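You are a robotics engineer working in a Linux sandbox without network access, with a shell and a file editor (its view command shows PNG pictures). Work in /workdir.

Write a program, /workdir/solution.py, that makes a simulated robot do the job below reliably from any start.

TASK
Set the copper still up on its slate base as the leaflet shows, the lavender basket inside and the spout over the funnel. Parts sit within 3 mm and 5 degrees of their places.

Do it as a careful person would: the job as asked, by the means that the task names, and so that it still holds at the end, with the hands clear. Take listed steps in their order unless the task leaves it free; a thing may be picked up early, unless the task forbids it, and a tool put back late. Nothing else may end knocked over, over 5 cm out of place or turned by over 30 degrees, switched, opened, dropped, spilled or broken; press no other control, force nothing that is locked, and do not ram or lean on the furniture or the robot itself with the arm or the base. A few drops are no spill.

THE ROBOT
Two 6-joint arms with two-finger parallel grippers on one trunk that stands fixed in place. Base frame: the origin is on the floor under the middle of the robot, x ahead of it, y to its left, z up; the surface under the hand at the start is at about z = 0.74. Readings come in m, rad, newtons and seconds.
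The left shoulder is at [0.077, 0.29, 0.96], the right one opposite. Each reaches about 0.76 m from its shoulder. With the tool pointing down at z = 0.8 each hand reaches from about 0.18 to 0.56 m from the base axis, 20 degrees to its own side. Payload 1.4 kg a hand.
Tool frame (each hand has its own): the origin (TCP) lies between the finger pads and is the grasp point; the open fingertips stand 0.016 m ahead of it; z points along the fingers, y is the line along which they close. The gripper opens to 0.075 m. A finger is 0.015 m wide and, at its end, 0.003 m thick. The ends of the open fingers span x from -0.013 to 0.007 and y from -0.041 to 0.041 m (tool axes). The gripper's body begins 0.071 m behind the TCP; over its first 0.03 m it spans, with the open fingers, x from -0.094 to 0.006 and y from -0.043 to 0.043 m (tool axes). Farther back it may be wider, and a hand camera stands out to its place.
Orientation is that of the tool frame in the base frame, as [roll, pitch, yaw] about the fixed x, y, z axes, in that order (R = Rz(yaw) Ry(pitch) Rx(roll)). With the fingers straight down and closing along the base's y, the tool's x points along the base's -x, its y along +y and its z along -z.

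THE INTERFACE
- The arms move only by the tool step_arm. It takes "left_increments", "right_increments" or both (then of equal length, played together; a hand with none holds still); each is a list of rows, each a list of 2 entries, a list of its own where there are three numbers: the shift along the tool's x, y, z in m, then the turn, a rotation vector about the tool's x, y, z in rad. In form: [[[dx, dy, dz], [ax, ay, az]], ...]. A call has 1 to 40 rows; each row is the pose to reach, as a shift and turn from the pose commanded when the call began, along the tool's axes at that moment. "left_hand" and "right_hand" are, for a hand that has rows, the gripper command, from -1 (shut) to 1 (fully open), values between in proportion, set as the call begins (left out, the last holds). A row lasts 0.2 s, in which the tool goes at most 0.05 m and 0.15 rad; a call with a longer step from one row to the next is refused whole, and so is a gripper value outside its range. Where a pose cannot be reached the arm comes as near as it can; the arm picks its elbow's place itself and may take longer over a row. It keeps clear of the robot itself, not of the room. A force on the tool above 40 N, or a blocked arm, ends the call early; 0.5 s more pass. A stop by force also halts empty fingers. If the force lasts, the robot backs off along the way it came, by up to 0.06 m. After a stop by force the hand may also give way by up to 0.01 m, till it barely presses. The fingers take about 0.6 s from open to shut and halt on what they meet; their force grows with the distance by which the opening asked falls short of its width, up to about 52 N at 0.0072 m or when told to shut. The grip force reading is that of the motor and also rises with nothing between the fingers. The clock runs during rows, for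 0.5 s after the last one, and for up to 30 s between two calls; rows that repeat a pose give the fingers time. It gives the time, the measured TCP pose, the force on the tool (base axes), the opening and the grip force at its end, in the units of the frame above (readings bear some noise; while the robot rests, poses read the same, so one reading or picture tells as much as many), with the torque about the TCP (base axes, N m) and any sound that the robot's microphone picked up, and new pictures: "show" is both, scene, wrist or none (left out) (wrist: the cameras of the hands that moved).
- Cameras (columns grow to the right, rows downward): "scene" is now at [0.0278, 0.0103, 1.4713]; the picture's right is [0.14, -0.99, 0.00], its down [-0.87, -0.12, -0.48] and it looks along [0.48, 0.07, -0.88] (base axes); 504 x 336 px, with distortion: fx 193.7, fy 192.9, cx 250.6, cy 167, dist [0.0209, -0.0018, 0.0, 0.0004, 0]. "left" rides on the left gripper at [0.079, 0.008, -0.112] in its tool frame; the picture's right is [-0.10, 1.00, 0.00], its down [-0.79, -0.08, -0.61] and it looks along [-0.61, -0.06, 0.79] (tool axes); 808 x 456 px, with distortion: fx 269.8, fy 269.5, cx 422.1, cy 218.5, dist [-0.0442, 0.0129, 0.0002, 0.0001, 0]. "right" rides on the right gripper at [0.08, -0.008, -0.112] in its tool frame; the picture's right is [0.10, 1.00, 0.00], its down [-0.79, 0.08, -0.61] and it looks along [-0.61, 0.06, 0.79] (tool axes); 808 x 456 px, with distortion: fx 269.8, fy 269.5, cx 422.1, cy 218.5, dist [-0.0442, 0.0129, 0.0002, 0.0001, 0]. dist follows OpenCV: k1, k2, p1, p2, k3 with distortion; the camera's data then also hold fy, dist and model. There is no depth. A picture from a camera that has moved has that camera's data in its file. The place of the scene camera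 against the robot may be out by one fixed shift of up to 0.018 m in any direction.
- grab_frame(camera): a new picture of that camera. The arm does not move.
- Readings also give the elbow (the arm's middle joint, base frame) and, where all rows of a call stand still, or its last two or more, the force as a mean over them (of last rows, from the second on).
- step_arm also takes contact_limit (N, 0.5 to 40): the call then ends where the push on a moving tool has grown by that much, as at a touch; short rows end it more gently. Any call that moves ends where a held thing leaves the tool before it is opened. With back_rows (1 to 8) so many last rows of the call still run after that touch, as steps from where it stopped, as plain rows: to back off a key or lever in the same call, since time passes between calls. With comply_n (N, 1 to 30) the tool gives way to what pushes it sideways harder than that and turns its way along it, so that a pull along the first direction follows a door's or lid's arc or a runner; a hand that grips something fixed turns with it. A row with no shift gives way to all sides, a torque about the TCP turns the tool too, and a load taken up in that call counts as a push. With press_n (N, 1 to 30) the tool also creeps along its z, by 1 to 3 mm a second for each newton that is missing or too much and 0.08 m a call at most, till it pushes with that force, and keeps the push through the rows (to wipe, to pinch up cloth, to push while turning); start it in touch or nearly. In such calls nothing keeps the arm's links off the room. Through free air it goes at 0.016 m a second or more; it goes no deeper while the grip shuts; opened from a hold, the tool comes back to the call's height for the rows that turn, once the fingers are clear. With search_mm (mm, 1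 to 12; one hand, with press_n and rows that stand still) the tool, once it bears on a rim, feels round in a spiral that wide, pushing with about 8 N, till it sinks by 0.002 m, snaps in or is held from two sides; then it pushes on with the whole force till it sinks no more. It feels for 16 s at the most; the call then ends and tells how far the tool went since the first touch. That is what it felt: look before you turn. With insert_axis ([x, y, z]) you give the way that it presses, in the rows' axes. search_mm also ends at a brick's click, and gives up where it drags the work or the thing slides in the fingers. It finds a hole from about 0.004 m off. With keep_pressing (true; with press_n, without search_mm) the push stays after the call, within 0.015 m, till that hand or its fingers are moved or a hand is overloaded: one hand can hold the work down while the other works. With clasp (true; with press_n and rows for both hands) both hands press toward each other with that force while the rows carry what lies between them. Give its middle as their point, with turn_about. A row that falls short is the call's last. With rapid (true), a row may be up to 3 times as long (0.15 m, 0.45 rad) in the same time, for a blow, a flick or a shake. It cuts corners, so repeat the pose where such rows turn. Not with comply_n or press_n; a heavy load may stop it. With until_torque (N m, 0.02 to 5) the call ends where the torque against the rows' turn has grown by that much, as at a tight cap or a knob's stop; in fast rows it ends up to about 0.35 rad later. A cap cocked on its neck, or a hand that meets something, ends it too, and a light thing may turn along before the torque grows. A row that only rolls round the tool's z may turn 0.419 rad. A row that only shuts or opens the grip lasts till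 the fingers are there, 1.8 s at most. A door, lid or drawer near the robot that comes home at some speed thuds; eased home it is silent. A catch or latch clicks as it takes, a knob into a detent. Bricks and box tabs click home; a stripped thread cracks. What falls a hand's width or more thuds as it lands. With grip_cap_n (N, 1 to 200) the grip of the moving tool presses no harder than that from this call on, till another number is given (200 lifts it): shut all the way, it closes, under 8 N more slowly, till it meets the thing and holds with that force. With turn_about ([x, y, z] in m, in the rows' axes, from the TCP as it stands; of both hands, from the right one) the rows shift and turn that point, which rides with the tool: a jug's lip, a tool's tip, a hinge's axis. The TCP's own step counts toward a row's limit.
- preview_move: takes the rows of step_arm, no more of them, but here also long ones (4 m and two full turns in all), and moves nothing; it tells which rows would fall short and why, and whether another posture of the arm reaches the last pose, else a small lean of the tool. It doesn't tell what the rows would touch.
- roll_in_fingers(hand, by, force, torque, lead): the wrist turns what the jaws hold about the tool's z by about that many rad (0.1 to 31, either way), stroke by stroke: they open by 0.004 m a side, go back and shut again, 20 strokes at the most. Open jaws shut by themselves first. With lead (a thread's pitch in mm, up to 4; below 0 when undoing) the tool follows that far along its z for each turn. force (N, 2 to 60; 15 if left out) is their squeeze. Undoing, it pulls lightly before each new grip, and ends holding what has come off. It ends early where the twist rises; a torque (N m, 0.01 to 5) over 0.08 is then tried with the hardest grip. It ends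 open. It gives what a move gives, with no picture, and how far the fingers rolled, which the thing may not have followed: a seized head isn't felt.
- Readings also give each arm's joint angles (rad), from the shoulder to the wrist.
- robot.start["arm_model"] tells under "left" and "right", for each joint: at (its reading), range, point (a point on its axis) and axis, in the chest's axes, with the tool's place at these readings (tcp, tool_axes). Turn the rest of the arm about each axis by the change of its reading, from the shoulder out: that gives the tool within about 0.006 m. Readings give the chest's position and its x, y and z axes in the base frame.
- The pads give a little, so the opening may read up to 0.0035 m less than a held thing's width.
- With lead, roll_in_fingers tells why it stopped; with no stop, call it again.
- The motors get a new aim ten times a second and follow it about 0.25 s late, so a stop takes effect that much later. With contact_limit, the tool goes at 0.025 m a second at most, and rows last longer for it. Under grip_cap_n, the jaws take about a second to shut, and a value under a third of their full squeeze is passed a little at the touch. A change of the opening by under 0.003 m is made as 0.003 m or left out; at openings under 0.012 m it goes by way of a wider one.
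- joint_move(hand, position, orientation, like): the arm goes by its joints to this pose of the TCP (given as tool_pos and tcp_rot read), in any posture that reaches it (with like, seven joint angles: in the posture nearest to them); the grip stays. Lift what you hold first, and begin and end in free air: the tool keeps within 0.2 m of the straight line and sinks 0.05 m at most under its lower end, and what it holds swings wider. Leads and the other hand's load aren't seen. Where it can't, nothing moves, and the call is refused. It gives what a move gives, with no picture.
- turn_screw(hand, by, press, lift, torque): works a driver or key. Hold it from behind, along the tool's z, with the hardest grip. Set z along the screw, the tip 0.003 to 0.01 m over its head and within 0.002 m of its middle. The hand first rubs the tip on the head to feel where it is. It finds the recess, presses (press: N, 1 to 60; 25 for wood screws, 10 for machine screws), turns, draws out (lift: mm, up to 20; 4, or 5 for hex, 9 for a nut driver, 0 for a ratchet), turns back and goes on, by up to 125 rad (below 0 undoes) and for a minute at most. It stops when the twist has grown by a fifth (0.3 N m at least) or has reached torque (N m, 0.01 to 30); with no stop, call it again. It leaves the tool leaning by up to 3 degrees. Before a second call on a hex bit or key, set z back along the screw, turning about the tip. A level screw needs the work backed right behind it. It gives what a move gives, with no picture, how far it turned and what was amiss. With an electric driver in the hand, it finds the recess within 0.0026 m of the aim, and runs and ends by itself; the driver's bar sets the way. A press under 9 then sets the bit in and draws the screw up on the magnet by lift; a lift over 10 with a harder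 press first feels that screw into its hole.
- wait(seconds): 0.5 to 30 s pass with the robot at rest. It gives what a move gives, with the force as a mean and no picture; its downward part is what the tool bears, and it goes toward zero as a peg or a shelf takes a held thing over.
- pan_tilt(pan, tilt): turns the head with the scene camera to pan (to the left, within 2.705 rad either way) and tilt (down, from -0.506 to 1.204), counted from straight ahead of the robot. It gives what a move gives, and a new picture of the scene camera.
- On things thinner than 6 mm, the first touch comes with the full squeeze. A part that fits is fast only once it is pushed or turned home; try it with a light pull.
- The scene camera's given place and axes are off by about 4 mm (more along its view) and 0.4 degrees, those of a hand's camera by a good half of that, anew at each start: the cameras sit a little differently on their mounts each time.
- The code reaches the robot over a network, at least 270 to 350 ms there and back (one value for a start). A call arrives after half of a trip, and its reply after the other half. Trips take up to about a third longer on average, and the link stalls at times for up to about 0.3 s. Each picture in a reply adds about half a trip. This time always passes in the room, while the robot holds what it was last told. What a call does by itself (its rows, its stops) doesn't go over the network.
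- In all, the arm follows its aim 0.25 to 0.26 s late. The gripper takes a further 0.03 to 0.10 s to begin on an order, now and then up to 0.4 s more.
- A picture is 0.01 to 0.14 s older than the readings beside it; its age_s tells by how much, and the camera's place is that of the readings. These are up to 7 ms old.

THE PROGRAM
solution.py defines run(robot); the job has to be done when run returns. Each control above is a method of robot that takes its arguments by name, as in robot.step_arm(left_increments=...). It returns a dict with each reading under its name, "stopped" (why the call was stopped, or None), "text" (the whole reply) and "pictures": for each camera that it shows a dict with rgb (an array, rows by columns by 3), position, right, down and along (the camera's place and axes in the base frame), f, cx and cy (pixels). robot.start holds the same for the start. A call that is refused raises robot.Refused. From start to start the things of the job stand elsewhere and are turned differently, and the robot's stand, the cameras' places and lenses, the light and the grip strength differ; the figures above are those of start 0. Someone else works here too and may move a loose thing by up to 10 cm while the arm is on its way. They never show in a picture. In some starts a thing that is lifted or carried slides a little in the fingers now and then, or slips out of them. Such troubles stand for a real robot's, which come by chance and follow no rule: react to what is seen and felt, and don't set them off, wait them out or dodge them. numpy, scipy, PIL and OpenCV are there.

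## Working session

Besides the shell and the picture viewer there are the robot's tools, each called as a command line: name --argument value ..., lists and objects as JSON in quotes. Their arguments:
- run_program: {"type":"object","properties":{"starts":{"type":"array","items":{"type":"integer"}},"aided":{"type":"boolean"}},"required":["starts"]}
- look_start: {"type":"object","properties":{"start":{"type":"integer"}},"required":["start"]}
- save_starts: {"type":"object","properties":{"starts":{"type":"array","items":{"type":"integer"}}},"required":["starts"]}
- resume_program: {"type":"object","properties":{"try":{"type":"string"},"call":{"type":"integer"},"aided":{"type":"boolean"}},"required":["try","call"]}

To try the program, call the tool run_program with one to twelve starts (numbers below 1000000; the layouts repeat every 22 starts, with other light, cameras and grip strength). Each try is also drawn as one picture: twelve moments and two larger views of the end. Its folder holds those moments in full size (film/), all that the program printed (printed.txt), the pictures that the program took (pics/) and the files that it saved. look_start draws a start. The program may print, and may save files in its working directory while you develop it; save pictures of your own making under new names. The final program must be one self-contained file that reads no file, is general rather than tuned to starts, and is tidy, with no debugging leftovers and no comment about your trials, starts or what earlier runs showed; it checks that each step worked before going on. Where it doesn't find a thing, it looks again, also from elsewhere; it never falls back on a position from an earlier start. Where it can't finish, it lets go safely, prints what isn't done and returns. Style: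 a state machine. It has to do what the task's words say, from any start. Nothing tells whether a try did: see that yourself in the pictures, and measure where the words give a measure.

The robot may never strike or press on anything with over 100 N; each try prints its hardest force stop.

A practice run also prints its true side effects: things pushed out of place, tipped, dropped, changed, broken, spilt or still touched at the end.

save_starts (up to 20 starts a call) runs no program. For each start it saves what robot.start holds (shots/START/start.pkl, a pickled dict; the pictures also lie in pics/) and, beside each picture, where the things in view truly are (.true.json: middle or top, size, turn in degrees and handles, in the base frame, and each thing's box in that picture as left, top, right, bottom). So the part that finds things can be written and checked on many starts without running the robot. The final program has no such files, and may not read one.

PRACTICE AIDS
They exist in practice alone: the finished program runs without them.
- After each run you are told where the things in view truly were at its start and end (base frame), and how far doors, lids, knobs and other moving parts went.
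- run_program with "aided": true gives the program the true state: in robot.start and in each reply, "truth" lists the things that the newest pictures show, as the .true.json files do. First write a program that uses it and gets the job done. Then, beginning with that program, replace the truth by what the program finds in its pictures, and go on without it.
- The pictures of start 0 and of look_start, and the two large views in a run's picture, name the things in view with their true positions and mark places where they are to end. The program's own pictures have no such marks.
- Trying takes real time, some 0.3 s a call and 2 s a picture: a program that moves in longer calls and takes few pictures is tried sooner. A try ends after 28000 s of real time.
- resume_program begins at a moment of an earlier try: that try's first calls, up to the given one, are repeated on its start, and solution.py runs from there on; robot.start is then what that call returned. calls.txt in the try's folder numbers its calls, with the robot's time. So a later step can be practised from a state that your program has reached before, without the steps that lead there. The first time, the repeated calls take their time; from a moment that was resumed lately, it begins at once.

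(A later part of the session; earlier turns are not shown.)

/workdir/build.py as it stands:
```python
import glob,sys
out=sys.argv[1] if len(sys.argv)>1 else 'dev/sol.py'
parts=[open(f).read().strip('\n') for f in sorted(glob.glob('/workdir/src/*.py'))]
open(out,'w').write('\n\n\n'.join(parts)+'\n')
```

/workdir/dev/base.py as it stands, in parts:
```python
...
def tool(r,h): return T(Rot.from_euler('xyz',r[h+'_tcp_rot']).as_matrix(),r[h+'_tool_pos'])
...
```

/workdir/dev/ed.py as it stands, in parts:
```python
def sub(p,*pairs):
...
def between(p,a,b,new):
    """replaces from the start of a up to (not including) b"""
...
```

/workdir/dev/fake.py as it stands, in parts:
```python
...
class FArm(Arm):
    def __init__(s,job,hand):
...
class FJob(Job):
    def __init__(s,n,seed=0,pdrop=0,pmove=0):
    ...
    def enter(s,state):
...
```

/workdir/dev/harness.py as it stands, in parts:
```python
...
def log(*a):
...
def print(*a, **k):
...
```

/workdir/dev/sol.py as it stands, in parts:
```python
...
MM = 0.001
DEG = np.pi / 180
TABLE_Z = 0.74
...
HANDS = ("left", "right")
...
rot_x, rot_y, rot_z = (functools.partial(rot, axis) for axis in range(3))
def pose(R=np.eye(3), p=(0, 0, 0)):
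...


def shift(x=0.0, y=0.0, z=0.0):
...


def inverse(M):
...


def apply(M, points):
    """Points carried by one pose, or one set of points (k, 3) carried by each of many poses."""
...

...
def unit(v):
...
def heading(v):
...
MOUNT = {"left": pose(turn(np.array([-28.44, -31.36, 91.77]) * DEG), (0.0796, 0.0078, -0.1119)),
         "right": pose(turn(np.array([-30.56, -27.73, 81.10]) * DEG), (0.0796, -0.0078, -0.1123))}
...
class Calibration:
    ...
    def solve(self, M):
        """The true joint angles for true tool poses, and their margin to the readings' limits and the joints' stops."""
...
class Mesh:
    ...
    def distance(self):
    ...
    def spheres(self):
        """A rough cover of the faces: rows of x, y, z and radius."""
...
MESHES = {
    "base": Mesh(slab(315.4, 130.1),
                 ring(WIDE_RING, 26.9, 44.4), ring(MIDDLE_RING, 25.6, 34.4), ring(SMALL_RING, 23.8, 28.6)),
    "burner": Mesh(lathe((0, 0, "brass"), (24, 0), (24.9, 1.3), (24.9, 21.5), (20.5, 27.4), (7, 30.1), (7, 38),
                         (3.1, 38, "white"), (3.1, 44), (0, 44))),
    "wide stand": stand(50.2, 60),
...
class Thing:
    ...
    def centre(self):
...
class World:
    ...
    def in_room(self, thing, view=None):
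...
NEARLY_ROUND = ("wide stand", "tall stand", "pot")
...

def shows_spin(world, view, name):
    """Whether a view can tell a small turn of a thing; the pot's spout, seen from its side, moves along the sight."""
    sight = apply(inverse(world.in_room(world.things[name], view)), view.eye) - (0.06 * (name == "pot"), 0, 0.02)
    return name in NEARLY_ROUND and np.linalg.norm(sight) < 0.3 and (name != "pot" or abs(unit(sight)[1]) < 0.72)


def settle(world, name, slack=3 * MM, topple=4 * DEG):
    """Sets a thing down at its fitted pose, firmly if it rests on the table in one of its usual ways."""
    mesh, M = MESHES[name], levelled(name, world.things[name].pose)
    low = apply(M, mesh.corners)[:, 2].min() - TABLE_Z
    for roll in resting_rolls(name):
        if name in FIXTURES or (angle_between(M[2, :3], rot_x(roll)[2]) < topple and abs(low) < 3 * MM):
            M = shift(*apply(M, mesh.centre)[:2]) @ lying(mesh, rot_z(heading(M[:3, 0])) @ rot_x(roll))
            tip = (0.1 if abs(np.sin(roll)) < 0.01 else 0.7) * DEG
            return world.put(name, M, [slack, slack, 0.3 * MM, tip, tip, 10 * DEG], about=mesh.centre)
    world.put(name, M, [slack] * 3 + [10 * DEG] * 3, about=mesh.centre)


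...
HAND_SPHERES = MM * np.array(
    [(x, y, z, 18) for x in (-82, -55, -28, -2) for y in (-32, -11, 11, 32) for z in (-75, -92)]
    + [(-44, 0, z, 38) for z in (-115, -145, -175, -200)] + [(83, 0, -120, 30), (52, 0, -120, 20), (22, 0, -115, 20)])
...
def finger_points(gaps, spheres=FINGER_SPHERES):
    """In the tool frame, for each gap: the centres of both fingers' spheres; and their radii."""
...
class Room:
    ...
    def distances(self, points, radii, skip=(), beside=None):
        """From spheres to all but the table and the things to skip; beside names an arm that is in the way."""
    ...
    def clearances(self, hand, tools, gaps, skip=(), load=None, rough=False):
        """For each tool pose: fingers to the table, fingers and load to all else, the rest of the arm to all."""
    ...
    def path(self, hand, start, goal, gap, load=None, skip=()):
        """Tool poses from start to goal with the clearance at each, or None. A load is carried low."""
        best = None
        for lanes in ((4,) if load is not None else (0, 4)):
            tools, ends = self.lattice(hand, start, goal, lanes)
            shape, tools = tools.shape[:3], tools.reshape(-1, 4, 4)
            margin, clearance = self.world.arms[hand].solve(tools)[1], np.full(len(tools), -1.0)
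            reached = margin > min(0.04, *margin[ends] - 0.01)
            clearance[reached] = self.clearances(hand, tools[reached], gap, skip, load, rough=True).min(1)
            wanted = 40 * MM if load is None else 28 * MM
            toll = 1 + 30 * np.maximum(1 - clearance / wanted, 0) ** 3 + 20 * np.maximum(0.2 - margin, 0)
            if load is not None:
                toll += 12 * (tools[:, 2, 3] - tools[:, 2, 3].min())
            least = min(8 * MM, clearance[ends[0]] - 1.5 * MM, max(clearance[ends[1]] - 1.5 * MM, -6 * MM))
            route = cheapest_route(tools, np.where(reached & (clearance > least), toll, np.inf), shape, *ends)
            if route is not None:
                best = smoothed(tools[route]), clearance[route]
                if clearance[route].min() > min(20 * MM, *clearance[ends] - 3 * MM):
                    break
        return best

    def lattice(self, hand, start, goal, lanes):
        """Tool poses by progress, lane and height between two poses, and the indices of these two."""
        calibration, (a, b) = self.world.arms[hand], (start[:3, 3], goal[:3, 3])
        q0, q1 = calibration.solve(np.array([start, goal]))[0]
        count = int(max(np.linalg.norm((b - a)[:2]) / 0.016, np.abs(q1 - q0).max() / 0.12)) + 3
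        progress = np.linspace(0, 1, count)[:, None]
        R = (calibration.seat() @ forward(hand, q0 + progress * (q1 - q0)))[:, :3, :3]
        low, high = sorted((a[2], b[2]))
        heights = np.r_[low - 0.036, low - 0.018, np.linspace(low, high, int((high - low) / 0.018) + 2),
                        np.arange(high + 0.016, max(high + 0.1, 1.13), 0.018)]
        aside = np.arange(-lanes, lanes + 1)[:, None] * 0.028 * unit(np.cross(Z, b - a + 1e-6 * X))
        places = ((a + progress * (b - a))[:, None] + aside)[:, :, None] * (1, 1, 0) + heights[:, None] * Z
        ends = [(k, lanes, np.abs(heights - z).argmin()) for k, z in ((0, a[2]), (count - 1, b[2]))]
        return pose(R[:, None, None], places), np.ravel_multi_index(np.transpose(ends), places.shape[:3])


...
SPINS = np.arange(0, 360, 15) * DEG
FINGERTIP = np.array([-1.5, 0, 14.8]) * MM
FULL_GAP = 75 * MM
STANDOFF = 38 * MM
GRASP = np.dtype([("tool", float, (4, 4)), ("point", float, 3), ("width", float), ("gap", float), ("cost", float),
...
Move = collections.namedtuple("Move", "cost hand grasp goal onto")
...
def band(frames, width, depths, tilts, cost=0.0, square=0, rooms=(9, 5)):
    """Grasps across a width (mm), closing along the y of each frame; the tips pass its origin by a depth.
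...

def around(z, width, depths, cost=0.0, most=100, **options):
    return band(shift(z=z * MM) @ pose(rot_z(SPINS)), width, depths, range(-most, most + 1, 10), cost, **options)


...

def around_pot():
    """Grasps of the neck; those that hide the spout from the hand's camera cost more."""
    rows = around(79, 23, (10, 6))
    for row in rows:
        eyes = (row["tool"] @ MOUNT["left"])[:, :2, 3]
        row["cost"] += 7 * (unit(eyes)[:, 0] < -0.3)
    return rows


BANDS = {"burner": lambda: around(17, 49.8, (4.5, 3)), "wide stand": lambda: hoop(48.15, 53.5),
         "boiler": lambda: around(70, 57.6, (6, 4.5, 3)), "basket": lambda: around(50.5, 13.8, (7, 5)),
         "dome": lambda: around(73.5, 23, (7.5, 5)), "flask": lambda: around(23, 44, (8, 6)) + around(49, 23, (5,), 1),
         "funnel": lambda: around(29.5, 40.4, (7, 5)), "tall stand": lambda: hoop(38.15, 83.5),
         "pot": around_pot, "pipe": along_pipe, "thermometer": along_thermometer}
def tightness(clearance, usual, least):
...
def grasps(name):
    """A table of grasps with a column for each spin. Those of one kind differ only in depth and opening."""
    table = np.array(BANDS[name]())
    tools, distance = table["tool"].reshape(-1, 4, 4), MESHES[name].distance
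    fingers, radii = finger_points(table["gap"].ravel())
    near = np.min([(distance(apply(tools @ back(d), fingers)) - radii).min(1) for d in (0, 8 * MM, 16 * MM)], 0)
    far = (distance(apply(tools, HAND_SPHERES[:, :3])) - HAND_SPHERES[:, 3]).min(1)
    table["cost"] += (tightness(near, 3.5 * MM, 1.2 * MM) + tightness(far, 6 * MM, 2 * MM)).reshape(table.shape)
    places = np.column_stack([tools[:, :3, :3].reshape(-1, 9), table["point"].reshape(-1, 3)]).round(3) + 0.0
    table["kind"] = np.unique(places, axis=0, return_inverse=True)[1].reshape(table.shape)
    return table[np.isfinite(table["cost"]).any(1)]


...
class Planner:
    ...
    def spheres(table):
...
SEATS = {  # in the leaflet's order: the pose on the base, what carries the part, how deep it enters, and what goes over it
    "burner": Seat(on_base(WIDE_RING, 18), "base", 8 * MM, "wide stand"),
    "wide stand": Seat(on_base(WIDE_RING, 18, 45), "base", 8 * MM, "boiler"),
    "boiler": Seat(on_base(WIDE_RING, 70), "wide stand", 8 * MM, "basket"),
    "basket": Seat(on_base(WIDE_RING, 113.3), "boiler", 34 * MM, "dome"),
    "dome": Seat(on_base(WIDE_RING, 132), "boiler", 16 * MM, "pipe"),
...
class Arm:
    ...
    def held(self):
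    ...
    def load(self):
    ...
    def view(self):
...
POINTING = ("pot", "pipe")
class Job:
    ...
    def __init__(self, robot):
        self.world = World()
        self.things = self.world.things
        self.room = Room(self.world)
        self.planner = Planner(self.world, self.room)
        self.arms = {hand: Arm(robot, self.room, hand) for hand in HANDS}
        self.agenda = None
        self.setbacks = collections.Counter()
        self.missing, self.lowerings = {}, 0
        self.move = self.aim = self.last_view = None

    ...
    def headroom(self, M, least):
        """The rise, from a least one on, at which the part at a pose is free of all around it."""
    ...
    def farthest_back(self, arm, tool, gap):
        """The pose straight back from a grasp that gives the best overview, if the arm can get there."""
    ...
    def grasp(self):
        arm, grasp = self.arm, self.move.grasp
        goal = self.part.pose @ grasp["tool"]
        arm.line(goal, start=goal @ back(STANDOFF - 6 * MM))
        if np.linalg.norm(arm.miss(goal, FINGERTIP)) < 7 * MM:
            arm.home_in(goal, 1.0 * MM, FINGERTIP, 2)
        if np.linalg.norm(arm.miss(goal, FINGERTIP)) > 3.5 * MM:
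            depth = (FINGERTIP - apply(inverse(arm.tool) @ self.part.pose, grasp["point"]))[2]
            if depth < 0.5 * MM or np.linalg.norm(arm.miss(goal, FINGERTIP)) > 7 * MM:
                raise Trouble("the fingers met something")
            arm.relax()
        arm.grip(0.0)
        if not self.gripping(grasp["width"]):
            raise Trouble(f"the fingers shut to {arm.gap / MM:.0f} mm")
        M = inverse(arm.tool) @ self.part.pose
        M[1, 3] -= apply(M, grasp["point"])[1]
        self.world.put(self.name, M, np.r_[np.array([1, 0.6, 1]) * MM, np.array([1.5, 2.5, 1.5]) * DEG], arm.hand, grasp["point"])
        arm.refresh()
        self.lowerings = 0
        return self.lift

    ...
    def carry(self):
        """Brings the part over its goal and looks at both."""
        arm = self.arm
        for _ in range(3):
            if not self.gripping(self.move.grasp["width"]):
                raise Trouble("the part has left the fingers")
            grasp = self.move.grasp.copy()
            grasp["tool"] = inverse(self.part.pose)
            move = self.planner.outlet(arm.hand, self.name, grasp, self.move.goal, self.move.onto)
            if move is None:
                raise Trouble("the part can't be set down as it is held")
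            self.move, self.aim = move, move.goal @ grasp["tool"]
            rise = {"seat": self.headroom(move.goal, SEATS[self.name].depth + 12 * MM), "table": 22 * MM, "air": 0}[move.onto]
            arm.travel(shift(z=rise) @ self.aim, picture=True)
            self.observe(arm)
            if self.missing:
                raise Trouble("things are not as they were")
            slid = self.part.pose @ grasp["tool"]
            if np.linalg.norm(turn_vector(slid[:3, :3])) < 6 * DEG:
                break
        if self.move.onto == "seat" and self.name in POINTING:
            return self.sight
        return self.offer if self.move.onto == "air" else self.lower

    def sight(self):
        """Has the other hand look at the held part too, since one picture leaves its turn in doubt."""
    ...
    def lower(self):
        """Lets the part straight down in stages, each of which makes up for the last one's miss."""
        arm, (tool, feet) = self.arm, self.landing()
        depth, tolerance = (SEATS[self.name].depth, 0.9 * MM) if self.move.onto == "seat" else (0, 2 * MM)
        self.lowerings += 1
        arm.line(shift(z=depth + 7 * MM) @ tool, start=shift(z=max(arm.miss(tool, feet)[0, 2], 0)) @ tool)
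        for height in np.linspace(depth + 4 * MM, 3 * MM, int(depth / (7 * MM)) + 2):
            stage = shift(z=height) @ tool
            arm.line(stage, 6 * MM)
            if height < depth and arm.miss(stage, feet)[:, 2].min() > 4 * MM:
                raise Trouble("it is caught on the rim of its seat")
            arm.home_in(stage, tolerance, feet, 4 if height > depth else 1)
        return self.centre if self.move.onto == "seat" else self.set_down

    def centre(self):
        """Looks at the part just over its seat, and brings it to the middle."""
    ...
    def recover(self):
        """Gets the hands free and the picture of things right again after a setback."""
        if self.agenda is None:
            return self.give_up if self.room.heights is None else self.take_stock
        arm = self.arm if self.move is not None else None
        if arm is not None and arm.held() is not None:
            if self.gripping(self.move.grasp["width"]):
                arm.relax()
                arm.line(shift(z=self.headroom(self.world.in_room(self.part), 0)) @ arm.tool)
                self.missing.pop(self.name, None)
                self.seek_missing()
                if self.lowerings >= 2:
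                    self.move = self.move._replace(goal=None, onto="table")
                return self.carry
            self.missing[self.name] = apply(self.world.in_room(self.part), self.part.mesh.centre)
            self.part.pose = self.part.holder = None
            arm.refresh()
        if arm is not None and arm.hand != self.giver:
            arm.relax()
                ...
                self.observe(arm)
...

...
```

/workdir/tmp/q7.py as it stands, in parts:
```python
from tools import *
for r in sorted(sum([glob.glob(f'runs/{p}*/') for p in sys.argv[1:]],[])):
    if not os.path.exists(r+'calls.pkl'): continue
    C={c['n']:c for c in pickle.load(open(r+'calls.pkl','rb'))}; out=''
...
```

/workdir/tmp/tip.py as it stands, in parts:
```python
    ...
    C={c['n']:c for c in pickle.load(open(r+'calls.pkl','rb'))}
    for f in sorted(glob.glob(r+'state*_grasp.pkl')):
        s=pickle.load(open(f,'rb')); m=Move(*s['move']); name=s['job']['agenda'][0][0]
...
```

```bash
cd /workdir && python build.py && cat > tmp/q8.py <<'E'
from tools import *
for n in BANDS:
    t=grasps(n).ravel(); ok=np.isfinite(t['cost']); print(n,ok.sum(),len(set(t['kind'][ok])),'cheap',(t['cost']<3).sum(),'min %.2f'%t['cost'].min(),end=' | ')
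print()
E
./py tmp/q8.py; cat > tmp/e.py <<'E'
from ed import *
sub('65','''FULL_GAP = 75 * MM
''','''TIP_CORNERS = np.array([(-8, 0, 16), (7, 0, 16)]) * MM
FULL_GAP = 75 * MM
''')
sub('65','''def around(z, width, depths, cost=0.0, most=100, **options):
    return band(shift(z=z * MM) @ pose(rot_z(SPINS)), width, depths, range(-most, most + 1, 10), cost, **options)
''','''def around(z, width, depths, cost=0.0, most=100, shoulder=0, **options):
    """Grasps across a part's axis at a height, raised till the fingertips shut above a shoulder."""
    rows = band(shift(z=z * MM) @ pose(rot_z(SPINS)), width, depths, range(-most, most + 1, 10), cost, **options)
    for row in rows:
        row["tool"][:, 2, 3] += max(shoulder * MM - apply(row["tool"][0], TIP_CORNERS)[:, 2].min(), 0)
    return rows
''')
between('65','def around_pot():','BANDS = {','''def around_pot():
    """Grasps of the neck; those cost more at which the hand's camera can't tell where the spout points."""
    rows = around(79, 23, (10, 6))
    for row in rows:
        row["cost"] += 6 * ~shows_spout((row["tool"] @ MOUNT["left"])[:, :3, 3])
    return rows


''')
sub('65','around(70, 57.6, (6, 4.5, 3))','around(70, 57.6, (6, 3), shoulder=63.5)','around(73.5, 23, (7.5, 5))','around(73.5, 23, (7.5, 5), shoulder=66.8)')
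sub('65','''    far = (distance(apply(tools, HAND_SPHERES[:, :3])) - HAND_SPHERES[:, 3]).min(1)
    table["cost"] += (tightness(near, 3.5 * MM, 1.2 * MM) + tightness(far, 6 * MM, 2 * MM)).reshape(table.shape)
''','''    far = (distance(apply(tools, HAND_SPHERES[:, :3])) - HAND_SPHERES[:, 3]).min(1)
    shut = finger_points(table["width"].ravel() + 4 * MM)[0]
    snags = np.min([(distance(apply(tools @ shift(x * MM, 0, MM), shut)) - radii).min(1) for x in (-2, 2)], 0) < 0
    table["cost"] += (tightness(near, 3.5 * MM, 1.2 * MM) + tightness(far, 6 * MM, 2 * MM) + 10 * snags).reshape(table.shape)
''')
between('50','def shows_spin(','def settle(','''def shows_spout(eyes):
    """Whether eyes in the pot's frame see the spout; not from its side, where a turn moves it along the sight."""
    return (unit(eyes[..., :2])[..., 0] > -0.3) & (np.abs(unit(eyes - (0.06, 0, 0.02))[..., 1]) < 0.72)


def shows_spin(world, view, name):
    """Whether a view can tell a small turn of a nearly round thing."""
    eye = apply(inverse(world.in_room(world.things[name], view)), view.eye)
    return name in NEARLY_ROUND and np.linalg.norm(eye) < 0.34 and (name != "pot" or shows_spout(eye))


''')
sub('80','''        if self.move.onto == "seat" and self.name in POINTING:
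''','''        if self.move.onto == "seat" and self.name in POINTING and not shows_spin(self.world, self.last_view, self.name):
''')
E
./py tmp/e.py && python build.py && ./py tmp/q8.py; cat dev/ed.py; cat > tmp/q9.py <<'E'
from tools import *
for n in BANDS:
    t=grasps(n)[:,0]; ok=np.isfinite(t['cost']); t=t[ok]; shut,radii=finger_points(t['width']+4*MM); d=MESHES[n].distance
    s=np.min([(d(apply(t['tool']@shift(x*MM,0,MM),shut))-radii).min(1) for x in (-2,2)],0)
    tilt=np.round(np.arctan2(-t['tool'][:,2,0],-t['tool'][:,2,2])/DEG).astype(int)
    print(n,'max %.1f'%(s.max()*1e3),'snag',sorted({(int(round(p[2]*1e3)),int(a)) for p,a,v in zip(t['point'],tilt,s) if v<0})[:40])
E
./py tmp/q9.py | cut -c1-420
```

```text
burner 2016 504 cheap 866 min 0.17 | wide stand 624 336 cheap 534 min 0.25 | boiler 2037 432 cheap 847 min 0.51 | basket 1587 411 cheap 720 min 0.31 | dome 1800 456 cheap 751 min 0.21 | flask 2952 984 cheap 1191 min 0.19 | funnel 2016 504 cheap 864 min 0.16 | tall stand 528 288 cheap 452 min 0.35 | pot 1488 384 cheap 410 min 0.16 | pipe 9812 1497 cheap 4519 min 0.16 | thermometer 12289 2088 cheap 2930 min 0.15 | 
burner 2016 504 cheap 866 min 0.17 | wide stand 624 336 cheap 248 min 0.29 | boiler 1680 432 cheap 741 min 0.42 | basket 1587 411 cheap 720 min 0.31 | dome 1824 456 cheap 816 min 0.16 | flask 2952 984 cheap 1191 min 0.19 | funnel 2016 504 cheap 864 min 0.16 | tall stand 528 288 cheap 118 min 0.38 | pot 1488 384 cheap 389 min 0.16 | pipe 9812 1497 cheap 4466 min 0.16 | thermometer 12289 2088 cheap 2930 min 0.15 | 
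def sub(p,*pairs):
    p=p if '/' in p else __import__('glob').glob('/workdir/src/'+p+'*')[0]
    s=open(p).read()
    for a,b in zip(pairs[::2],pairs[1::2]):
        assert s.count(a)==1,(p,a,s.count(a)); s=s.replace(a,b)
    open(p,'w').write(s)
def between(p,a,b,new):
    """replaces from the start of a up to (not including) b"""
    p=p if '/' in p else __import__('glob').glob('/workdir/src/'+p+'*')[0]
    s=open(p).read(); assert s.count(a)==1,(a,s.count(a)); i=s.index(a); j=s.index(b,i+1) if b else len(s)
    open(p,'w').write(s[:i]+new+s[j:])
burner max 2.3 snag []
wide stand max 0.7 snag [(54, -20), (54, -10), (54, 0), (54, 10), (54, 40)]
boiler max 2.2 snag [(70, -70), (70, 80), (70, 90), (70, 100)]
basket max 2.2 snag [(50, -70), (50, 50), (50, 100)]
dome max 2.1 snag [(74, -80)]
flask max 2.2 snag [(49, -90), (49, -80), (49, 40), (49, 50), (49, 80), (49, 90), (49, 100)]
funnel max 2.3 snag []
tall stand max 0.1 snag [(84, -10), (84, 0), (84, 10), (84, 30), (84, 40)]
pot max 2.2 snag []
pipe max 2.3 snag [(10, -163), (17, 147), (20, 147)]
thermometer max 2.4 snag [(45, -140), (45, -130), (45, -120), (45, 140), (54, -140), (54, -130)]
```

```bash
cd /workdir && cat > tmp/q10.py <<'E'
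from tools import *
for r in sorted(sum([glob.glob(f'runs/{p}*/') for p in sys.argv[1:]],[])):
    if not os.path.exists(r+'calls.pkl'): continue
    C={c['n']:c for c in pickle.load(open(r+'calls.pkl','rb'))}
    for f in sorted(glob.glob(r+'state*_grasp.pkl')):
        s=pickle.load(open(f,'rb')); m=Move(*s['move']); name=s['job']['agenda'][0][0]; n=s['n']+1
        if name!='thermometer': continue
        while n+1 in C and C[n+1]['state']=='grasp': n+=1
        g=m.grasp; T=g['tool']; shut,radii=finger_points(g['width']+4*MM); d=MESHES[name].distance
        sn=min((d(apply(T@shift(x*MM,0,MM),shut))-radii).min() for x in (-2,2))
        print('%s z%.0f t%.0f s%.1f g%.1f|'%(r[5:-1].replace('start',''),g['point'][2]*1e3,np.arctan2(-T[2,0],-T[2,2])/DEG,sn*1e3,C[n]['gap']*1e3),end=' ')
E
./py tmp/q10.py 02
```

```text
021_10 z45 t70 s2.0 g10.9| 021_10 z45 t70 s2.0 g10.9| 021_12 z45 t120 s2.0 g10.8| 021_12 z45 t90 s2.1 g10.8| 021_14 z45 t110 s2.0 g10.5| 021_14 z45 t70 s2.0 g10.7| 021_16 z45 t-100 s1.8 g10.8| 021_16 z45 t70 s2.0 g10.8| 021_20 z20 t90 s2.1 g29.2| 021_20 z20 t90 s2.1 g29.2| 021_20 z20 t90 s2.1 g17.8| 021_20 z45 t70 s2.0 g10.7| 021_20 z45 t70 s2.0 g10.7| 021_5 z45 t90 s2.0 g10.5| 021_7 z20 t-70 s2.0 g17.7| 023_45 z45 t90 s2.1 g10.9| 023_45 z45 t60 s2.2 g10.9| 023_46 z45 t70 s2.0 g10.8| 023_47 z20 t80 s2.0 g17.3| 023_48 z45 t70 s2.0 g11.1| 023_50 z45 t90 s2.0 g10.9| 023_50 z45 t60 s2.2 g10.9| 023_52 z45 t70 s2.0 g10.8| 023_55 z45 t90 s2.1 g10.6| 023_62 z45 t90 s2.3 g18.1| 023_62 z45 t90 s2.3 g10.9| 023_64 z45 t-100 s1.8 g10.9| 023_64 z45 t70 s2.0 g10.9| 024_66 z45 t-90 s2.1 g10.6| 024_66 z45 t80 s2.0 g10.9| 024_71 z45 t90 s2.0 g10.6| 024_73 z20 t-70 s2.0 g17.3| 024_75 z45 t90 s2.0 g10.7| 024_79 z20 t-60 s2.0 g17.2| 024_79 z45 t70 s2.0 g10.9| 024_82 z45 t-100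 s1.8 g10.8| 024_82 z45 t90 s2.0 g10.8| 024_85 z45 t80 s2.1 g10.8| 025_65 z20 t-60 s2.0 g17.1| 025_76 z45 t70 s2.0 g10.9| 025_76 z45 t70 s2.0 g10.9| 025_78 z45 t120 s2.0 g10.6| 025_78 z45 t80 s2.0 g10.6| 025_80 z45 t110 s2.0 g10.8| 025_80 z45 t70 s2.0 g10.8| 025_81 z45 t-110 s0.4 g10.8| 025_81 z45 t70 s2.0 g10.8| 025_83 z45 t-110 s0.1 g16.1| 025_83 z20 t-100 s2.0 g17.0| 025_83 z45 t80 s2.0 g10.9| 025_84 z45 t90 s2.3 g10.9| 025_86 z45 t-100 s1.8 g10.9| 025_86 z45 t70 s2.0 g10.9| 
```

```bash
cd /workdir && cat > tmp/e.py <<'E'
from ed import *
between('65','''    tools, distance = table["tool"].reshape(-1, 4, 4), MESHES[name].distance''','''    places = np.column_stack([tools[:, :3, :3]''','''    tools, distance = table["tool"].reshape(-1, 4, 4), MESHES[name].distance

    def finger_room(gaps, shifts):
        fingers, radii = finger_points(gaps.ravel())
        return np.min([(distance(apply(tools @ shift(x * MM, 0, z * MM), fingers)) - radii).min(1) for x, z in shifts], 0)

    cost = tightness(finger_room(table["gap"], ((0, 0), (0, -8), (0, -16))), 3.5 * MM, 1.2 * MM)
    cost += tightness((distance(apply(tools, HAND_SPHERES[:, :3])) - HAND_SPHERES[:, 3]).min(1), 6 * MM, 2 * MM)
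    if "stand" not in name:  # the fingers should not meet a wider piece of the part as they shut
        cost += 10 * (finger_room(table["width"] + 4 * MM, ((-2, 1), (2, 1))) < 1.2 * MM)
    table["cost"] += cost.reshape(table.shape)
''')
E
./py tmp/e.py && python build.py && ./py tmp/q8.py; cat fk; time ./fk 0 1 2 3 4 5 6 7 8 10 11 12 13 14 15 16 17 18 19 20 21 31 2>&1 | cut -c1-250
```

```text
burner 2016 504 cheap 866 min 0.17 | wide stand 624 336 cheap 534 min 0.25 | boiler 1680 432 cheap 701 min 0.42 | basket 1587 411 cheap 676 min 0.31 | dome 1824 456 cheap 816 min 0.16 | flask 2952 984 cheap 1129 min 0.19 | funnel 2016 504 cheap 864 min 0.16 | tall stand 528 288 cheap 452 min 0.35 | pot 1488 384 cheap 389 min 0.16 | pipe 9812 1497 cheap 4444 min 0.16 | thermometer 12289 2088 cheap 2930 min 0.15 | 
#!/bin/bash
cd /workdir; python build.py; printf '%s\n' "$@" | xargs -P2 -n1 ./py dev/fake.py
0 194 calls 26s (sight pipe d0.21 side0.09 sharp0.86) ther:rT13 !The still is set up.
1 179 calls 28s (sight pipe d0.36 side0.17 sharp0.32) ther:r7 !The still is set up.
2 161 calls 20s pot:rT13 !the right arm finds no free way x11 !pot, pipe, thermometer
3 180 calls 27s (sight pipe d0.27 side0.33 sharp0.49) ther:l9 !The still is set up.
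4 184 calls 29s funn:r10 pot:r8 (sight pot d0.28 side0.55 sharp0.52) (sight pipe d0.26 side0.22 sharp0.67) !The still is set up.
5 180 calls 24s (sight pipe d0.29 side0.34 sharp0.53) !The still is set up.
7 180 calls 27s (sight pipe d0.30 side0.39 sharp0.49) ther:r8 !The still is set up.
6 207 calls 37s pot:rT12 pipe:rT14 (sight pipe d0.17 side0.16 sharp0.71) !The still is set up.
8 187 calls 35s pipe:rA20 (sight pipe d0.23 side0.13 sharp0.69) !The still is set up.
10 200 calls 37s ther:lT14 pipe:rA13 (sight pipe d0.34 side0.15 sharp0.36) !The still is set up.
12 191 calls 28s ther:rT20 (sight pipe d0.29 side0.07 sharp0.53) !The still is set up.
11 199 calls 43s pot:rT10 pipe:rA14 (sight pipe d0.30 side0.27 sharp0.47) !The still is set up.
13 206 calls 42s pot:r7 pipe:rT12 (sight pipe d0.28 side0.13 sharp0.43) ther:rT15 !The still is set up.
14 209 calls 44s pot:r8 pipe:rT9 (sight pipe d0.26 side0.13 sharp0.48) ther:rT18 !The still is set up.
15 197 calls 27s ther:lT19 (sight pipe d0.27 side0.02 sharp0.57) !The still is set up.
16 210 calls 51s (sight pot d0.21 side0.36 sharp0.87) pipe:rT10 pipe:l8 (sight pipe d0.26 side0.26 sharp0.65) ther:rT18 !The still is set up.
17 191 calls 34s (sight pipe d0.29 side0.29 sharp0.53) ther:rT18 !The still is set up.
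19 189 calls 28s pot:r12 (sight pot d0.42 side0.73 sharp0.23) pipe:rA15 (sight pipe d0.28 side0.09 sharp0.44) !The still is set up.
18 213 calls 52s funn:rT14 (lift HIT -2) pipe:rT9 (sight pipe d0.25 side0.30 sharp0.65) ther:r46 !The still is set up.
20 202 calls 42s ther:lT18 pipe:rA12 (sight pipe d0.23 side0.07 sharp0.74) !The still is set up.
21 204 calls 33s pipe:lT47 pot:r11 (sight pot d0.36 side0.52 sharp0.31) pipe:lA13 (sight pipe d0.29 side0.33 sharp0.48) !The still is set up.
31 193 calls 27s pot:rT17 (sight pipe d0.27 side0.22 sharp0.60) !The still is set up.
real	6m25.755s
user	12m0.661s
sys	0m19.854s
```

```bash
cd /workdir && cat dev/fake.py | cut -c1-240
```

```text
"""The state machine on an ideal robot with perfect sight. fake.py MAP[:seed[:pdrop[:pmove]]] ..."""
from surveytest import *
import sol
Arm.FRICTION=Arm.FRICTION*0; Arm.GIVE=Arm.GIVE*0
class FArm(Arm):
    def __init__(s,job,hand):
        s.job,s.room,s.world,s.hand=job,job.room,job.world,hand; s.calibration=s.world.arms[hand]; s.q=s.calibration.joints_for(PARK[hand]); s.command=forward(hand,s.q); s.gap=.075; s.drag,s.bias=np.zeros((2,6)); s.picture=None; s.refresh()
    def send(s,poses,picture=False,gap=None):
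        j=s.job; j.calls+=1; j.rows+=len(poses)
        if gap is not None: s.gap=j.move.grasp['width'] if gap==0 else min(gap,.075)
        q,m=solve_joints(s.hand,poses); g=guard_clearances(s.calibration,q+s.calibration.values[:6],np.full(len(q),s.gap))
        if m.min()<0 or g.min()<0: j.log.append('(%s margin %.2f guard %.0f)'%(j.st,m.min(),g.min()*1e3))
        if j.st in('approach','carry','plan','inspect','recover','lift','sight') and len(poses)>3:
            T=np.array([s.calibration.frames(a,0)[-1] for a in q[1:]]); c=s.room.clearances(s.hand,T,s.gap,[j.name],s.load())
            if c[:,1:].min()<0: j.log.append('(%s HIT %.0f)'%(j.st,c[:,1:].min()*1e3))
        s.command=poses[-1]; s.q=q[-1]; s.refresh()
        if j.st=='carry' and s.held() is not None and j.rng.random()<j.pdrop and j.drops<2:
            j.drops+=1; n=s.held().name; k=j.rng.integers(len(poses)); at=(poses[k]@s.held().pose)[:3,3]
            j.truth[n]=j.random_rest(n,at,.06,True); s.gap=0.; raise Trouble('dropped at %s roll %.0f'%(j.truth[n][:2,3].round(2),angle_between(j.truth[n][:3,2],Z)/DEG))
class FJob(Job):
    def __init__(s,n,seed=0,pdrop=0,pmove=0):
        o=mapped(n); s.__dict__.update(o.__dict__); s.__dict__.pop('giver',0); s.world.steady=None; s.agenda=None; s.setbacks=collections.Counter(); s.move=s.aim=None; s.last_view=None; s.lowerings=0
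        s.calls=s.rows=s.drops=s.moves=0; s.log=[]; s.truth={}; s.rng=np.random.default_rng(seed); s.pdrop,s.pmove=pdrop,pmove; s.st=''
        s.arms={h:FArm(s,h) for h in HANDS}
    def random_rest(s,n,at,r,tumble):
        mesh=MESHES[n]
        for k in range(3000):
            rolls=resting_rolls(n)[:2 if n=='funnel' else 9]
            if tumble: M=shift(*at[:2]+s.rng.normal(0,r*(.6+k/300),2))@lying(mesh,rot_z(s.rng.uniform(0,6.3))@rot_x(rolls[0] if s.rng.random()<.5 else s.rng.choice(rolls)))
            else: M=shift(*s.rng.uniform(-.07,.07,2))@s.things[n].pose
            P=apply(M,mesh.spheres[:,:3]); c=apply(M,mesh.centre)
            if s.room.distances(P,0,[n]).min()>(.004 if tumble else .012) and c[0]>s.room.near_edge+.02 and c[1]>s.room.right_edge+.02: return M
        return s.things[n].pose
    def observe(s,arm,earlier=(),retake=True):
        for n,M in list(s.truth.items()):
            if s.things[n].pose is not None and s.things[n].holder is None: s.missing[n]=s.things[n].centre()
        v=s.last_view=View.__new__(View); v.eye,v.hand,v.tool,v.gap=(arm.tool@MOUNT[arm.hand])[:3,3],arm.hand,arm.tool,arm.gap; return v
    def sight(s):
        r=super().sight(); v=s.last_view; P=apply(s.world.in_room(s.part),landmarks(s.name)); ray=unit(P.mean(0)-v.eye)
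        s.log.append('(sight %s d%.2f side%.2f sharp%.2f)'%(s.name,np.linalg.norm(P.mean(0)-v.eye),abs(ray@s.place('pot')[:3,1]),sharpness((v.tool@MOUNT[v.hand])[None],P).mean())); return r
    def measure(s,name):
        s.examine([name]); s.missing.pop(name,None)
    def seek(s,name):
        s.world.put(name,s.truth.pop(name),[.001]*6); del s.missing[name]
    def enter(s,state):
        s.st=state.__name__; t0=time.time()
        if s.st=='approach':
            m=s.move; s.log.append('%s:%s%s%.0f'%(s.name[:4],m.hand[0],{'seat':'','table':'T','air':'A'}[m.onto],m.cost))
            if s.giver is None and s.rng.random()<s.pmove and s.moves<2 and apply(s.part.pose,s.part.mesh.corners)[:,2].min()<TABLE_Z+.003:
                s.moves+=1; s.truth[s.name]=s.random_rest(s.name,None,0,False); s.log.append('moved to %s'%s.truth[s.name][:2,3].round(2))
        r=super().enter(state)
        if time.time()-t0>25: s.log.append('(%s %.0fs)'%(s.st,time.time()-t0))
        return r
def play(key,verbose=False):
    a=key.split(':'); j=FJob(int(a[0]),*[f(x) for f,x in zip((int,float,float),a[1:])]); t0=time.time()
    sol.print=lambda t: j.log.append('!'+t.split(': ',1)[-1])
    state=j.take_stock
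    while state is not None: state=j.enter(state)
    L=[x for x in j.log if verbose or x[0] in '!(m' or 'T' in x or 'A' in x or float(x.split(':')[1].lstrip('lrTA'))>6]
    L=[k+(' x%d'%n if n>1 else '') for k,n in ((k,len(list(g))) for k,g in itertools.groupby(L))]
    print(key,'%d calls %.0fs'%(j.calls,time.time()-t0),' '.join(L)[:900],flush=True); return j
if __name__=='__main__':
    for k in sys.argv[1:]:
        try: play(k)
        except Exception as e:
            import traceback; print(k,'CRASH',repr(e)[:100],[(f.name,f.lineno) for f in traceback.extract_tb(e.__traceback__)[-3:]])
```

```bash
cd /workdir && cat > tmp/q11.py <<'E'
from fake import *
j=FJob(2); sol.print=lambda t: __builtins__.print('!',t)
state=j.take_stock
while state is not None:
    prev=state.__name__; state=j.enter(state)
    if state is not None and state.__name__=='recover':
        a=j.arm; print('in',prev,j.name,j.move.onto,j.move.hand,'held',a.held() and a.held().name,'gap',a.gap, j.log[-3:])
        print('tool',a.tool.round(3)); print('aim',j.aim.round(3)); print('goal',j.move.goal.round(3))
        rise=22*MM if j.move.onto=='table' else j.headroom(j.move.goal, SEATS[j.name].depth + 12 * MM)
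        G=shift(z=rise)@j.aim if a.held() else j.farthest_back(a,j.aim,j.move.grasp['gap'])
        for T in (a.tool,G): print(j.room.clearances(a.hand,T[None],a.gap,(),a.load(),rough=True)*1e3, a.calibration.solve(T[None]))
        tools,ends=j.room.lattice(a.hand,a.tool,G,4); sh=tools.shape[:3]; tools=tools.reshape(-1,4,4); m=a.calibration.solve(tools)[1]; c=np.full(len(tools),-1.); ok=m>.04
        c[ok]=j.room.clearances(a.hand,tools[ok],a.gap,(),a.load(),rough=True).min(1)
        print('reach by progress',ok.reshape(sh).sum((1,2))); print('best clearance',(c.reshape(sh).max((1,2))*1e3).round())
        break
E
./py tmp/q11.py 2>&1 | cut -c1-250
```

```text
! pot: the right arm finds no free way
in carry pot table right held pot gap 0.023 ['funn:l1', 'tall:r1', 'pot:rT13']
tool [[ 0.66 -0.71  0.24  0.58]
 [-0.67 -0.7  -0.24 -0.16]
 [ 0.34 -0.   -0.94  0.85]
 [ 0.    0.    0.    1.  ]]
aim [[-0.39  0.91 -0.14  0.45]
 [ 0.86  0.41  0.31 -0.17]
 [ 0.34 -0.   -0.94  0.82]
 [ 0.    0.    0.    1.  ]]
goal [[-0.81 -0.58  0.    0.45]
 [ 0.58 -0.81  0.   -0.17]
 [ 0.    0.    1.    0.74]
 [ 0.    0.    0.    1.  ]]
[[24.79 50.49 60.  ]] (array([[ 0.41,  1.11,  0.78,  1.14,  0.32, -1.96]]), array([0.14]))
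[[20.   43.15 60.  ]] (array([[ 0.08,  0.88,  1.23,  1.16, -0.32,  1.21]]), array([0.3]))
reach by progress [19 43 39 34 30 26 21 18 16 11  8  6  3  3  2  2  2  3  4  8 11 16 26 36 42 49 56 59 65]
best clearance [ 60.  60.  60.  60.  60.  60.  60.  53.  53.  35.  19.  13.  -6.  -7. -26. -27. -28. -28. -28.  -9.  -9.  10.  17.  34.  36.  55.  60.  60.  60.]
```

```bash
cd /workdir && cat > tmp/e.py <<'E'
from ed import *
sub('60','''        for lanes in ((4,) if load is not None else (0, 4)):
            tools, ends = self.lattice(hand, start, goal, lanes)
''','''        for lanes, bearing in ((0, 0), (4, np.pi / 2), (4, 0))[load is not None:]:
            tools, ends = self.lattice(hand, start, goal, lanes, bearing)
''','''                if clearance[route].min() > min(20 * MM, *clearance[ends] - 3 * MM):
''','''                if lanes or clearance[route].min() > min(20 * MM, *clearance[ends] - 3 * MM):
''','''    def lattice(self, hand, start, goal, lanes):
        """Tool poses by progress, lane and height between two poses, and the indices of these two."""
''','''    def lattice(self, hand, start, goal, lanes, bearing):
        """Tool poses by progress, lane and height between two poses, and the indices of these two.

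        The lanes are set off at a bearing to the way.
        """
''','''0.028 * unit(np.cross(Z, b - a + 1e-6 * X))''','''0.028 * rot_z(heading(b - a) + bearing)[:, 0]''')
sub('80','self.missing, self.lowerings = {}, 0','self.missing, self.carries = {}, 0',
'''        self.lowerings = 0
        return self.lift''','''        self.carries = 0
        return self.lift''',
'''        self.lowerings += 1
''','',
'''        """Brings the part over its goal and looks at both."""
        arm = self.arm
''','''        """Brings the part over its goal and looks at both."""
        arm = self.arm
        self.carries += 1
''','if self.lowerings >= 2:','if self.carries >= 2:')
sub('dev/fake.py','s.lowerings=0','s.carries=0')
E
./py tmp/e.py && time ./fk 2 6 9 18 45 46 47 48 50 52 55 62 64 2>&1 | cut -c1-250; ls tmp/*.pkl | head -50 | tr '\n' ' '; cat st; grep -n "def mapped" -A8 dev/surveytest.py | cut -c1-200
```

```text
2 193 calls 27s pot:rT13 (sight pipe d0.26 side0.08 sharp0.58) !The still is set up.
9 CRASH FileNotFoundError(2, 'No such file or directory') [('play', 55), ('__init__', 22), ('mapped', 18)]
6 207 calls 32s pot:rT12 pipe:rT14 (sight pipe d0.17 side0.16 sharp0.71) !The still is set up.
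45 179 calls 25s (sight pipe d0.36 side0.17 sharp0.32) !The still is set up.
18 213 calls 36s funn:rT14 (lift HIT -2) pipe:rT9 (sight pipe d0.25 side0.30 sharp0.65) ther:r46 !The still is set up.
46 193 calls 22s pot:rT13 (sight pipe d0.26 side0.08 sharp0.58) !The still is set up.
47 180 calls 22s (sight pipe d0.27 side0.33 sharp0.49) ther:l9 !The still is set up.
48 184 calls 26s funn:r10 pot:r8 (sight pot d0.28 side0.55 sharp0.52) (sight pipe d0.26 side0.22 sharp0.67) !The still is set up.
50 201 calls 31s pot:rT12 pipe:rA17 (sight pipe d0.30 side0.25 sharp0.45) !The still is set up.
52 187 calls 31s pipe:rA24 (sight pipe d0.36 side0.34 sharp0.33) !The still is set up.
55 200 calls 42s pot:rT10 pipe:rA14 (sight pipe d0.30 side0.27 sharp0.47) !The still is set up.
62 226 calls 49s funn:rT13 (lift HIT -2) ther:rT75 pipe:rT9 (sight pipe d0.23 side0.18 sharp0.75) !The still is set up.
64 202 calls 39s ther:lT18 pipe:rA12 (sight pipe d0.23 side0.07 sharp0.74) !The still is set up.
tmp/V3.pkl tmp/V3b.pkl tmp/bodydata.pkl tmp/cal3.pkl tmp/cal_0.pkl tmp/cal_012_start0.pkl tmp/cal_012_start1.pkl tmp/cal_013_start1.pkl tmp/cal_013_start11.pkl tmp/cal_013_start13.pkl tmp/cal_013_start17.pkl tmp/cal_013_start2.pkl tmp/cal_013_start21.pkl tmp/cal_013_start3.pkl tmp/cal_013_start6.pkl tmp/cal_15.pkl tmp/cal_19.pkl tmp/cal_31.pkl tmp/cal_4.pkl tmp/cal_8.pkl tmp/cams3.pkl tmp/fits.pkl tmp/fits2.pkl tmp/found0.pkl tmp/found11.pkl tmp/found13.pkl tmp/found15.pkl tmp/found17.pkl tmp/found19.pkl tmp/found2.pkl tmp/found21.pkl tmp/found31.pkl tmp/found4.pkl tmp/found6.pkl tmp/found8.pkl tmp/loose0.pkl tmp/loose1.pkl tmp/map0.pkl tmp/map1.pkl tmp/map10.pkl tmp/map11.pkl tmp/map12.pkl tmp/map13.pkl tmp/map14.pkl tmp/map15.pkl tmp/map16.pkl tmp/map17.pkl tmp/map18.pkl tmp/map19.pkl tmp/map2.pkl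 #!/bin/bash
cd /workdir; ls -d "$@" | sed 's/runs.//' | xargs -P2 -n1 ./py dev/surveytest.py | sort | cut -c1-250
17:def mapped(n):
18-    j=offline_job(); d=pickle.load(open(f'/workdir/tmp/map{n}.pkl','rb')); j.world.restore(d['world']); j.room.near_edge,j.room.right_edge=d['edges']; j.room.set_clutter(d['H'])
19-    for h in HANDS: j.room.set_arm(h,PARK[h],0.07); j.world.tools[h]=PARK[h]
20-    return j
21-if __name__=='__main__':
22-    for k in sys.argv[1:]: test(k)
real	3m22.479s
user	6m16.057s
sys	0m10.846s
```

```bash
cd /workdir && cat > tmp/e.py <<'E'
from ed import *
sub('dev/fake.py','def __init__(s,n,seed=0,pdrop=0,pmove=0):','def __init__(s,n,seed=0,pdrop=0,pmove=0,shuffle=0):',
'''        s.arms={h:FArm(s,h) for h in HANDS}
''','''        s.arms={h:FArm(s,h) for h in HANDS}
        for name in SEATS if shuffle else ():
            t=s.things[name]; M0=t.pose; c0=t.centre()
            if apply(M0,t.mesh.corners)[:,2].min()>TABLE_Z+.003 or (name=='pipe' and c0[2]>.755): continue
            gap=lambda M: (s.room.distances(apply(M,t.mesh.spheres[:,:3]),t.mesh.spheres[:,3],[name])).min()
            g0=gap(M0)
            for k in range(200):
                c=c0+np.r_[s.rng.uniform(-shuffle,shuffle,2),0]; M=shift(*c)@pose(rot_z(s.rng.uniform(0,6.3)))@shift(*-c0)@M0; P=apply(M,t.mesh.corners)
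                if gap(M)>min(g0,.02) and P[:,0].min()>min(s.room.near_edge+.01,apply(M0,t.mesh.corners)[:,0].min()) and P[:,1].min()>s.room.right_edge and np.hypot(c[0]-.077,abs(c[1])-.29)<max(.56,np.hypot(c0[0]-.077,abs(c0[1])-.29)): t.pose=M; break
''','(int,float,float),a[1:]','(int,float,float,float),a[1:]',
"""        r=super().sight(); v=s.last_view; P=""","""        r=super().sight()
        if not VERBOSE: return r
        v=s.last_view; P=""",'import sol\n','import sol\nVERBOSE=False\n')
E
./py tmp/e.py && (timeout 570 ./fk $(for m in 0 1 2 3 4 5 6 7 8 10 11 12 13 14 15 16 17 18 19 20 21 31; do echo $m:1:0:0:0.04; done) 2>&1 | cut -c1-260)
```

```text
0:1:0:0:0.04 182 calls 25s !The still is set up.
1:1:0:0:0.04 178 calls 28s !The still is set up.
2:1:0:0:0.04 181 calls 24s ther:l9 !The still is set up.
3:1:0:0:0.04 180 calls 27s !The still is set up.
4:1:0:0:0.04 196 calls 25s funn:r8 pot:rT13 !The still is set up.
5:1:0:0:0.04 180 calls 23s !The still is set up.
6:1:0:0:0.04 207 calls 28s ther:rT15 pot:r7 pipe:rT13 !The still is set up.
7:1:0:0:0.04 180 calls 27s ther:r9 !The still is set up.
8:1:0:0:0.04 200 calls 35s ther:rT20 pipe:rA13 !The still is set up.
10:1:0:0:0.04 202 calls 38s ther:rT25 pipe:rA14 !The still is set up.
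12:1:0:0:0.04 193 calls 21s ther:lT16 !The still is set up.
11:1:0:0:0.04 192 calls 32s pipe:rA16 !The still is set up.
13:1:0:0:0.04 206 calls 34s pipe:rT12 ther:rT16 !The still is set up.
14:1:0:0:0.04 207 calls 43s ther:lT15 pipe:rT9 !The still is set up.
15:1:0:0:0.04 197 calls 32s ther:lT14 !The still is set up.
17:1:0:0:0.04 180 calls 24s ther:l16 !The still is set up.
16:1:0:0:0.04 196 calls 43s pipe:rT10 pipe:l8 !The still is set up.
19:1:0:0:0.04 200 calls 34s pot:rT18 pipe:rA14 !The still is set up.
18:1:0:0:0.04 196 calls 46s pipe:rT9 ther:r9 !The still is set up.
20:1:0:0:0.04 201 calls 42s ther:rT20 pipe:lA16 !The still is set up.
21:1:0:0:0.04 213 calls 39s pipe:lT38 pot:rT20 pipe:lA12 !The still is set up.
31:1:0:0:0.04 193 calls 17s pot:rT12 !The still is set up.
```

```bash
cd /workdir && (./fk $(for m in 0 1 2 3 4 5 6 7 8 10 11 12 13 14 15 16 17 18 19 20 21 31; do echo $m:2:0.12:0.12:0.06; done) > tmp/fk1.txt 2>&1; ./fk $(for m in 0 1 2 3 4 5 6 7 8 10 11 12 13 14 15 16 17 18 19 20 21 31; do echo $m:3:0.12:0.12:0.0; done) > tmp/fk2.txt 2>&1); cut -c1-330 tmp/fk1.txt tmp/fk2.txt
```

```text
Still running in the background as job /tmp/bash_jobs.1000/9b3128bae070 (pid 31348).
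```

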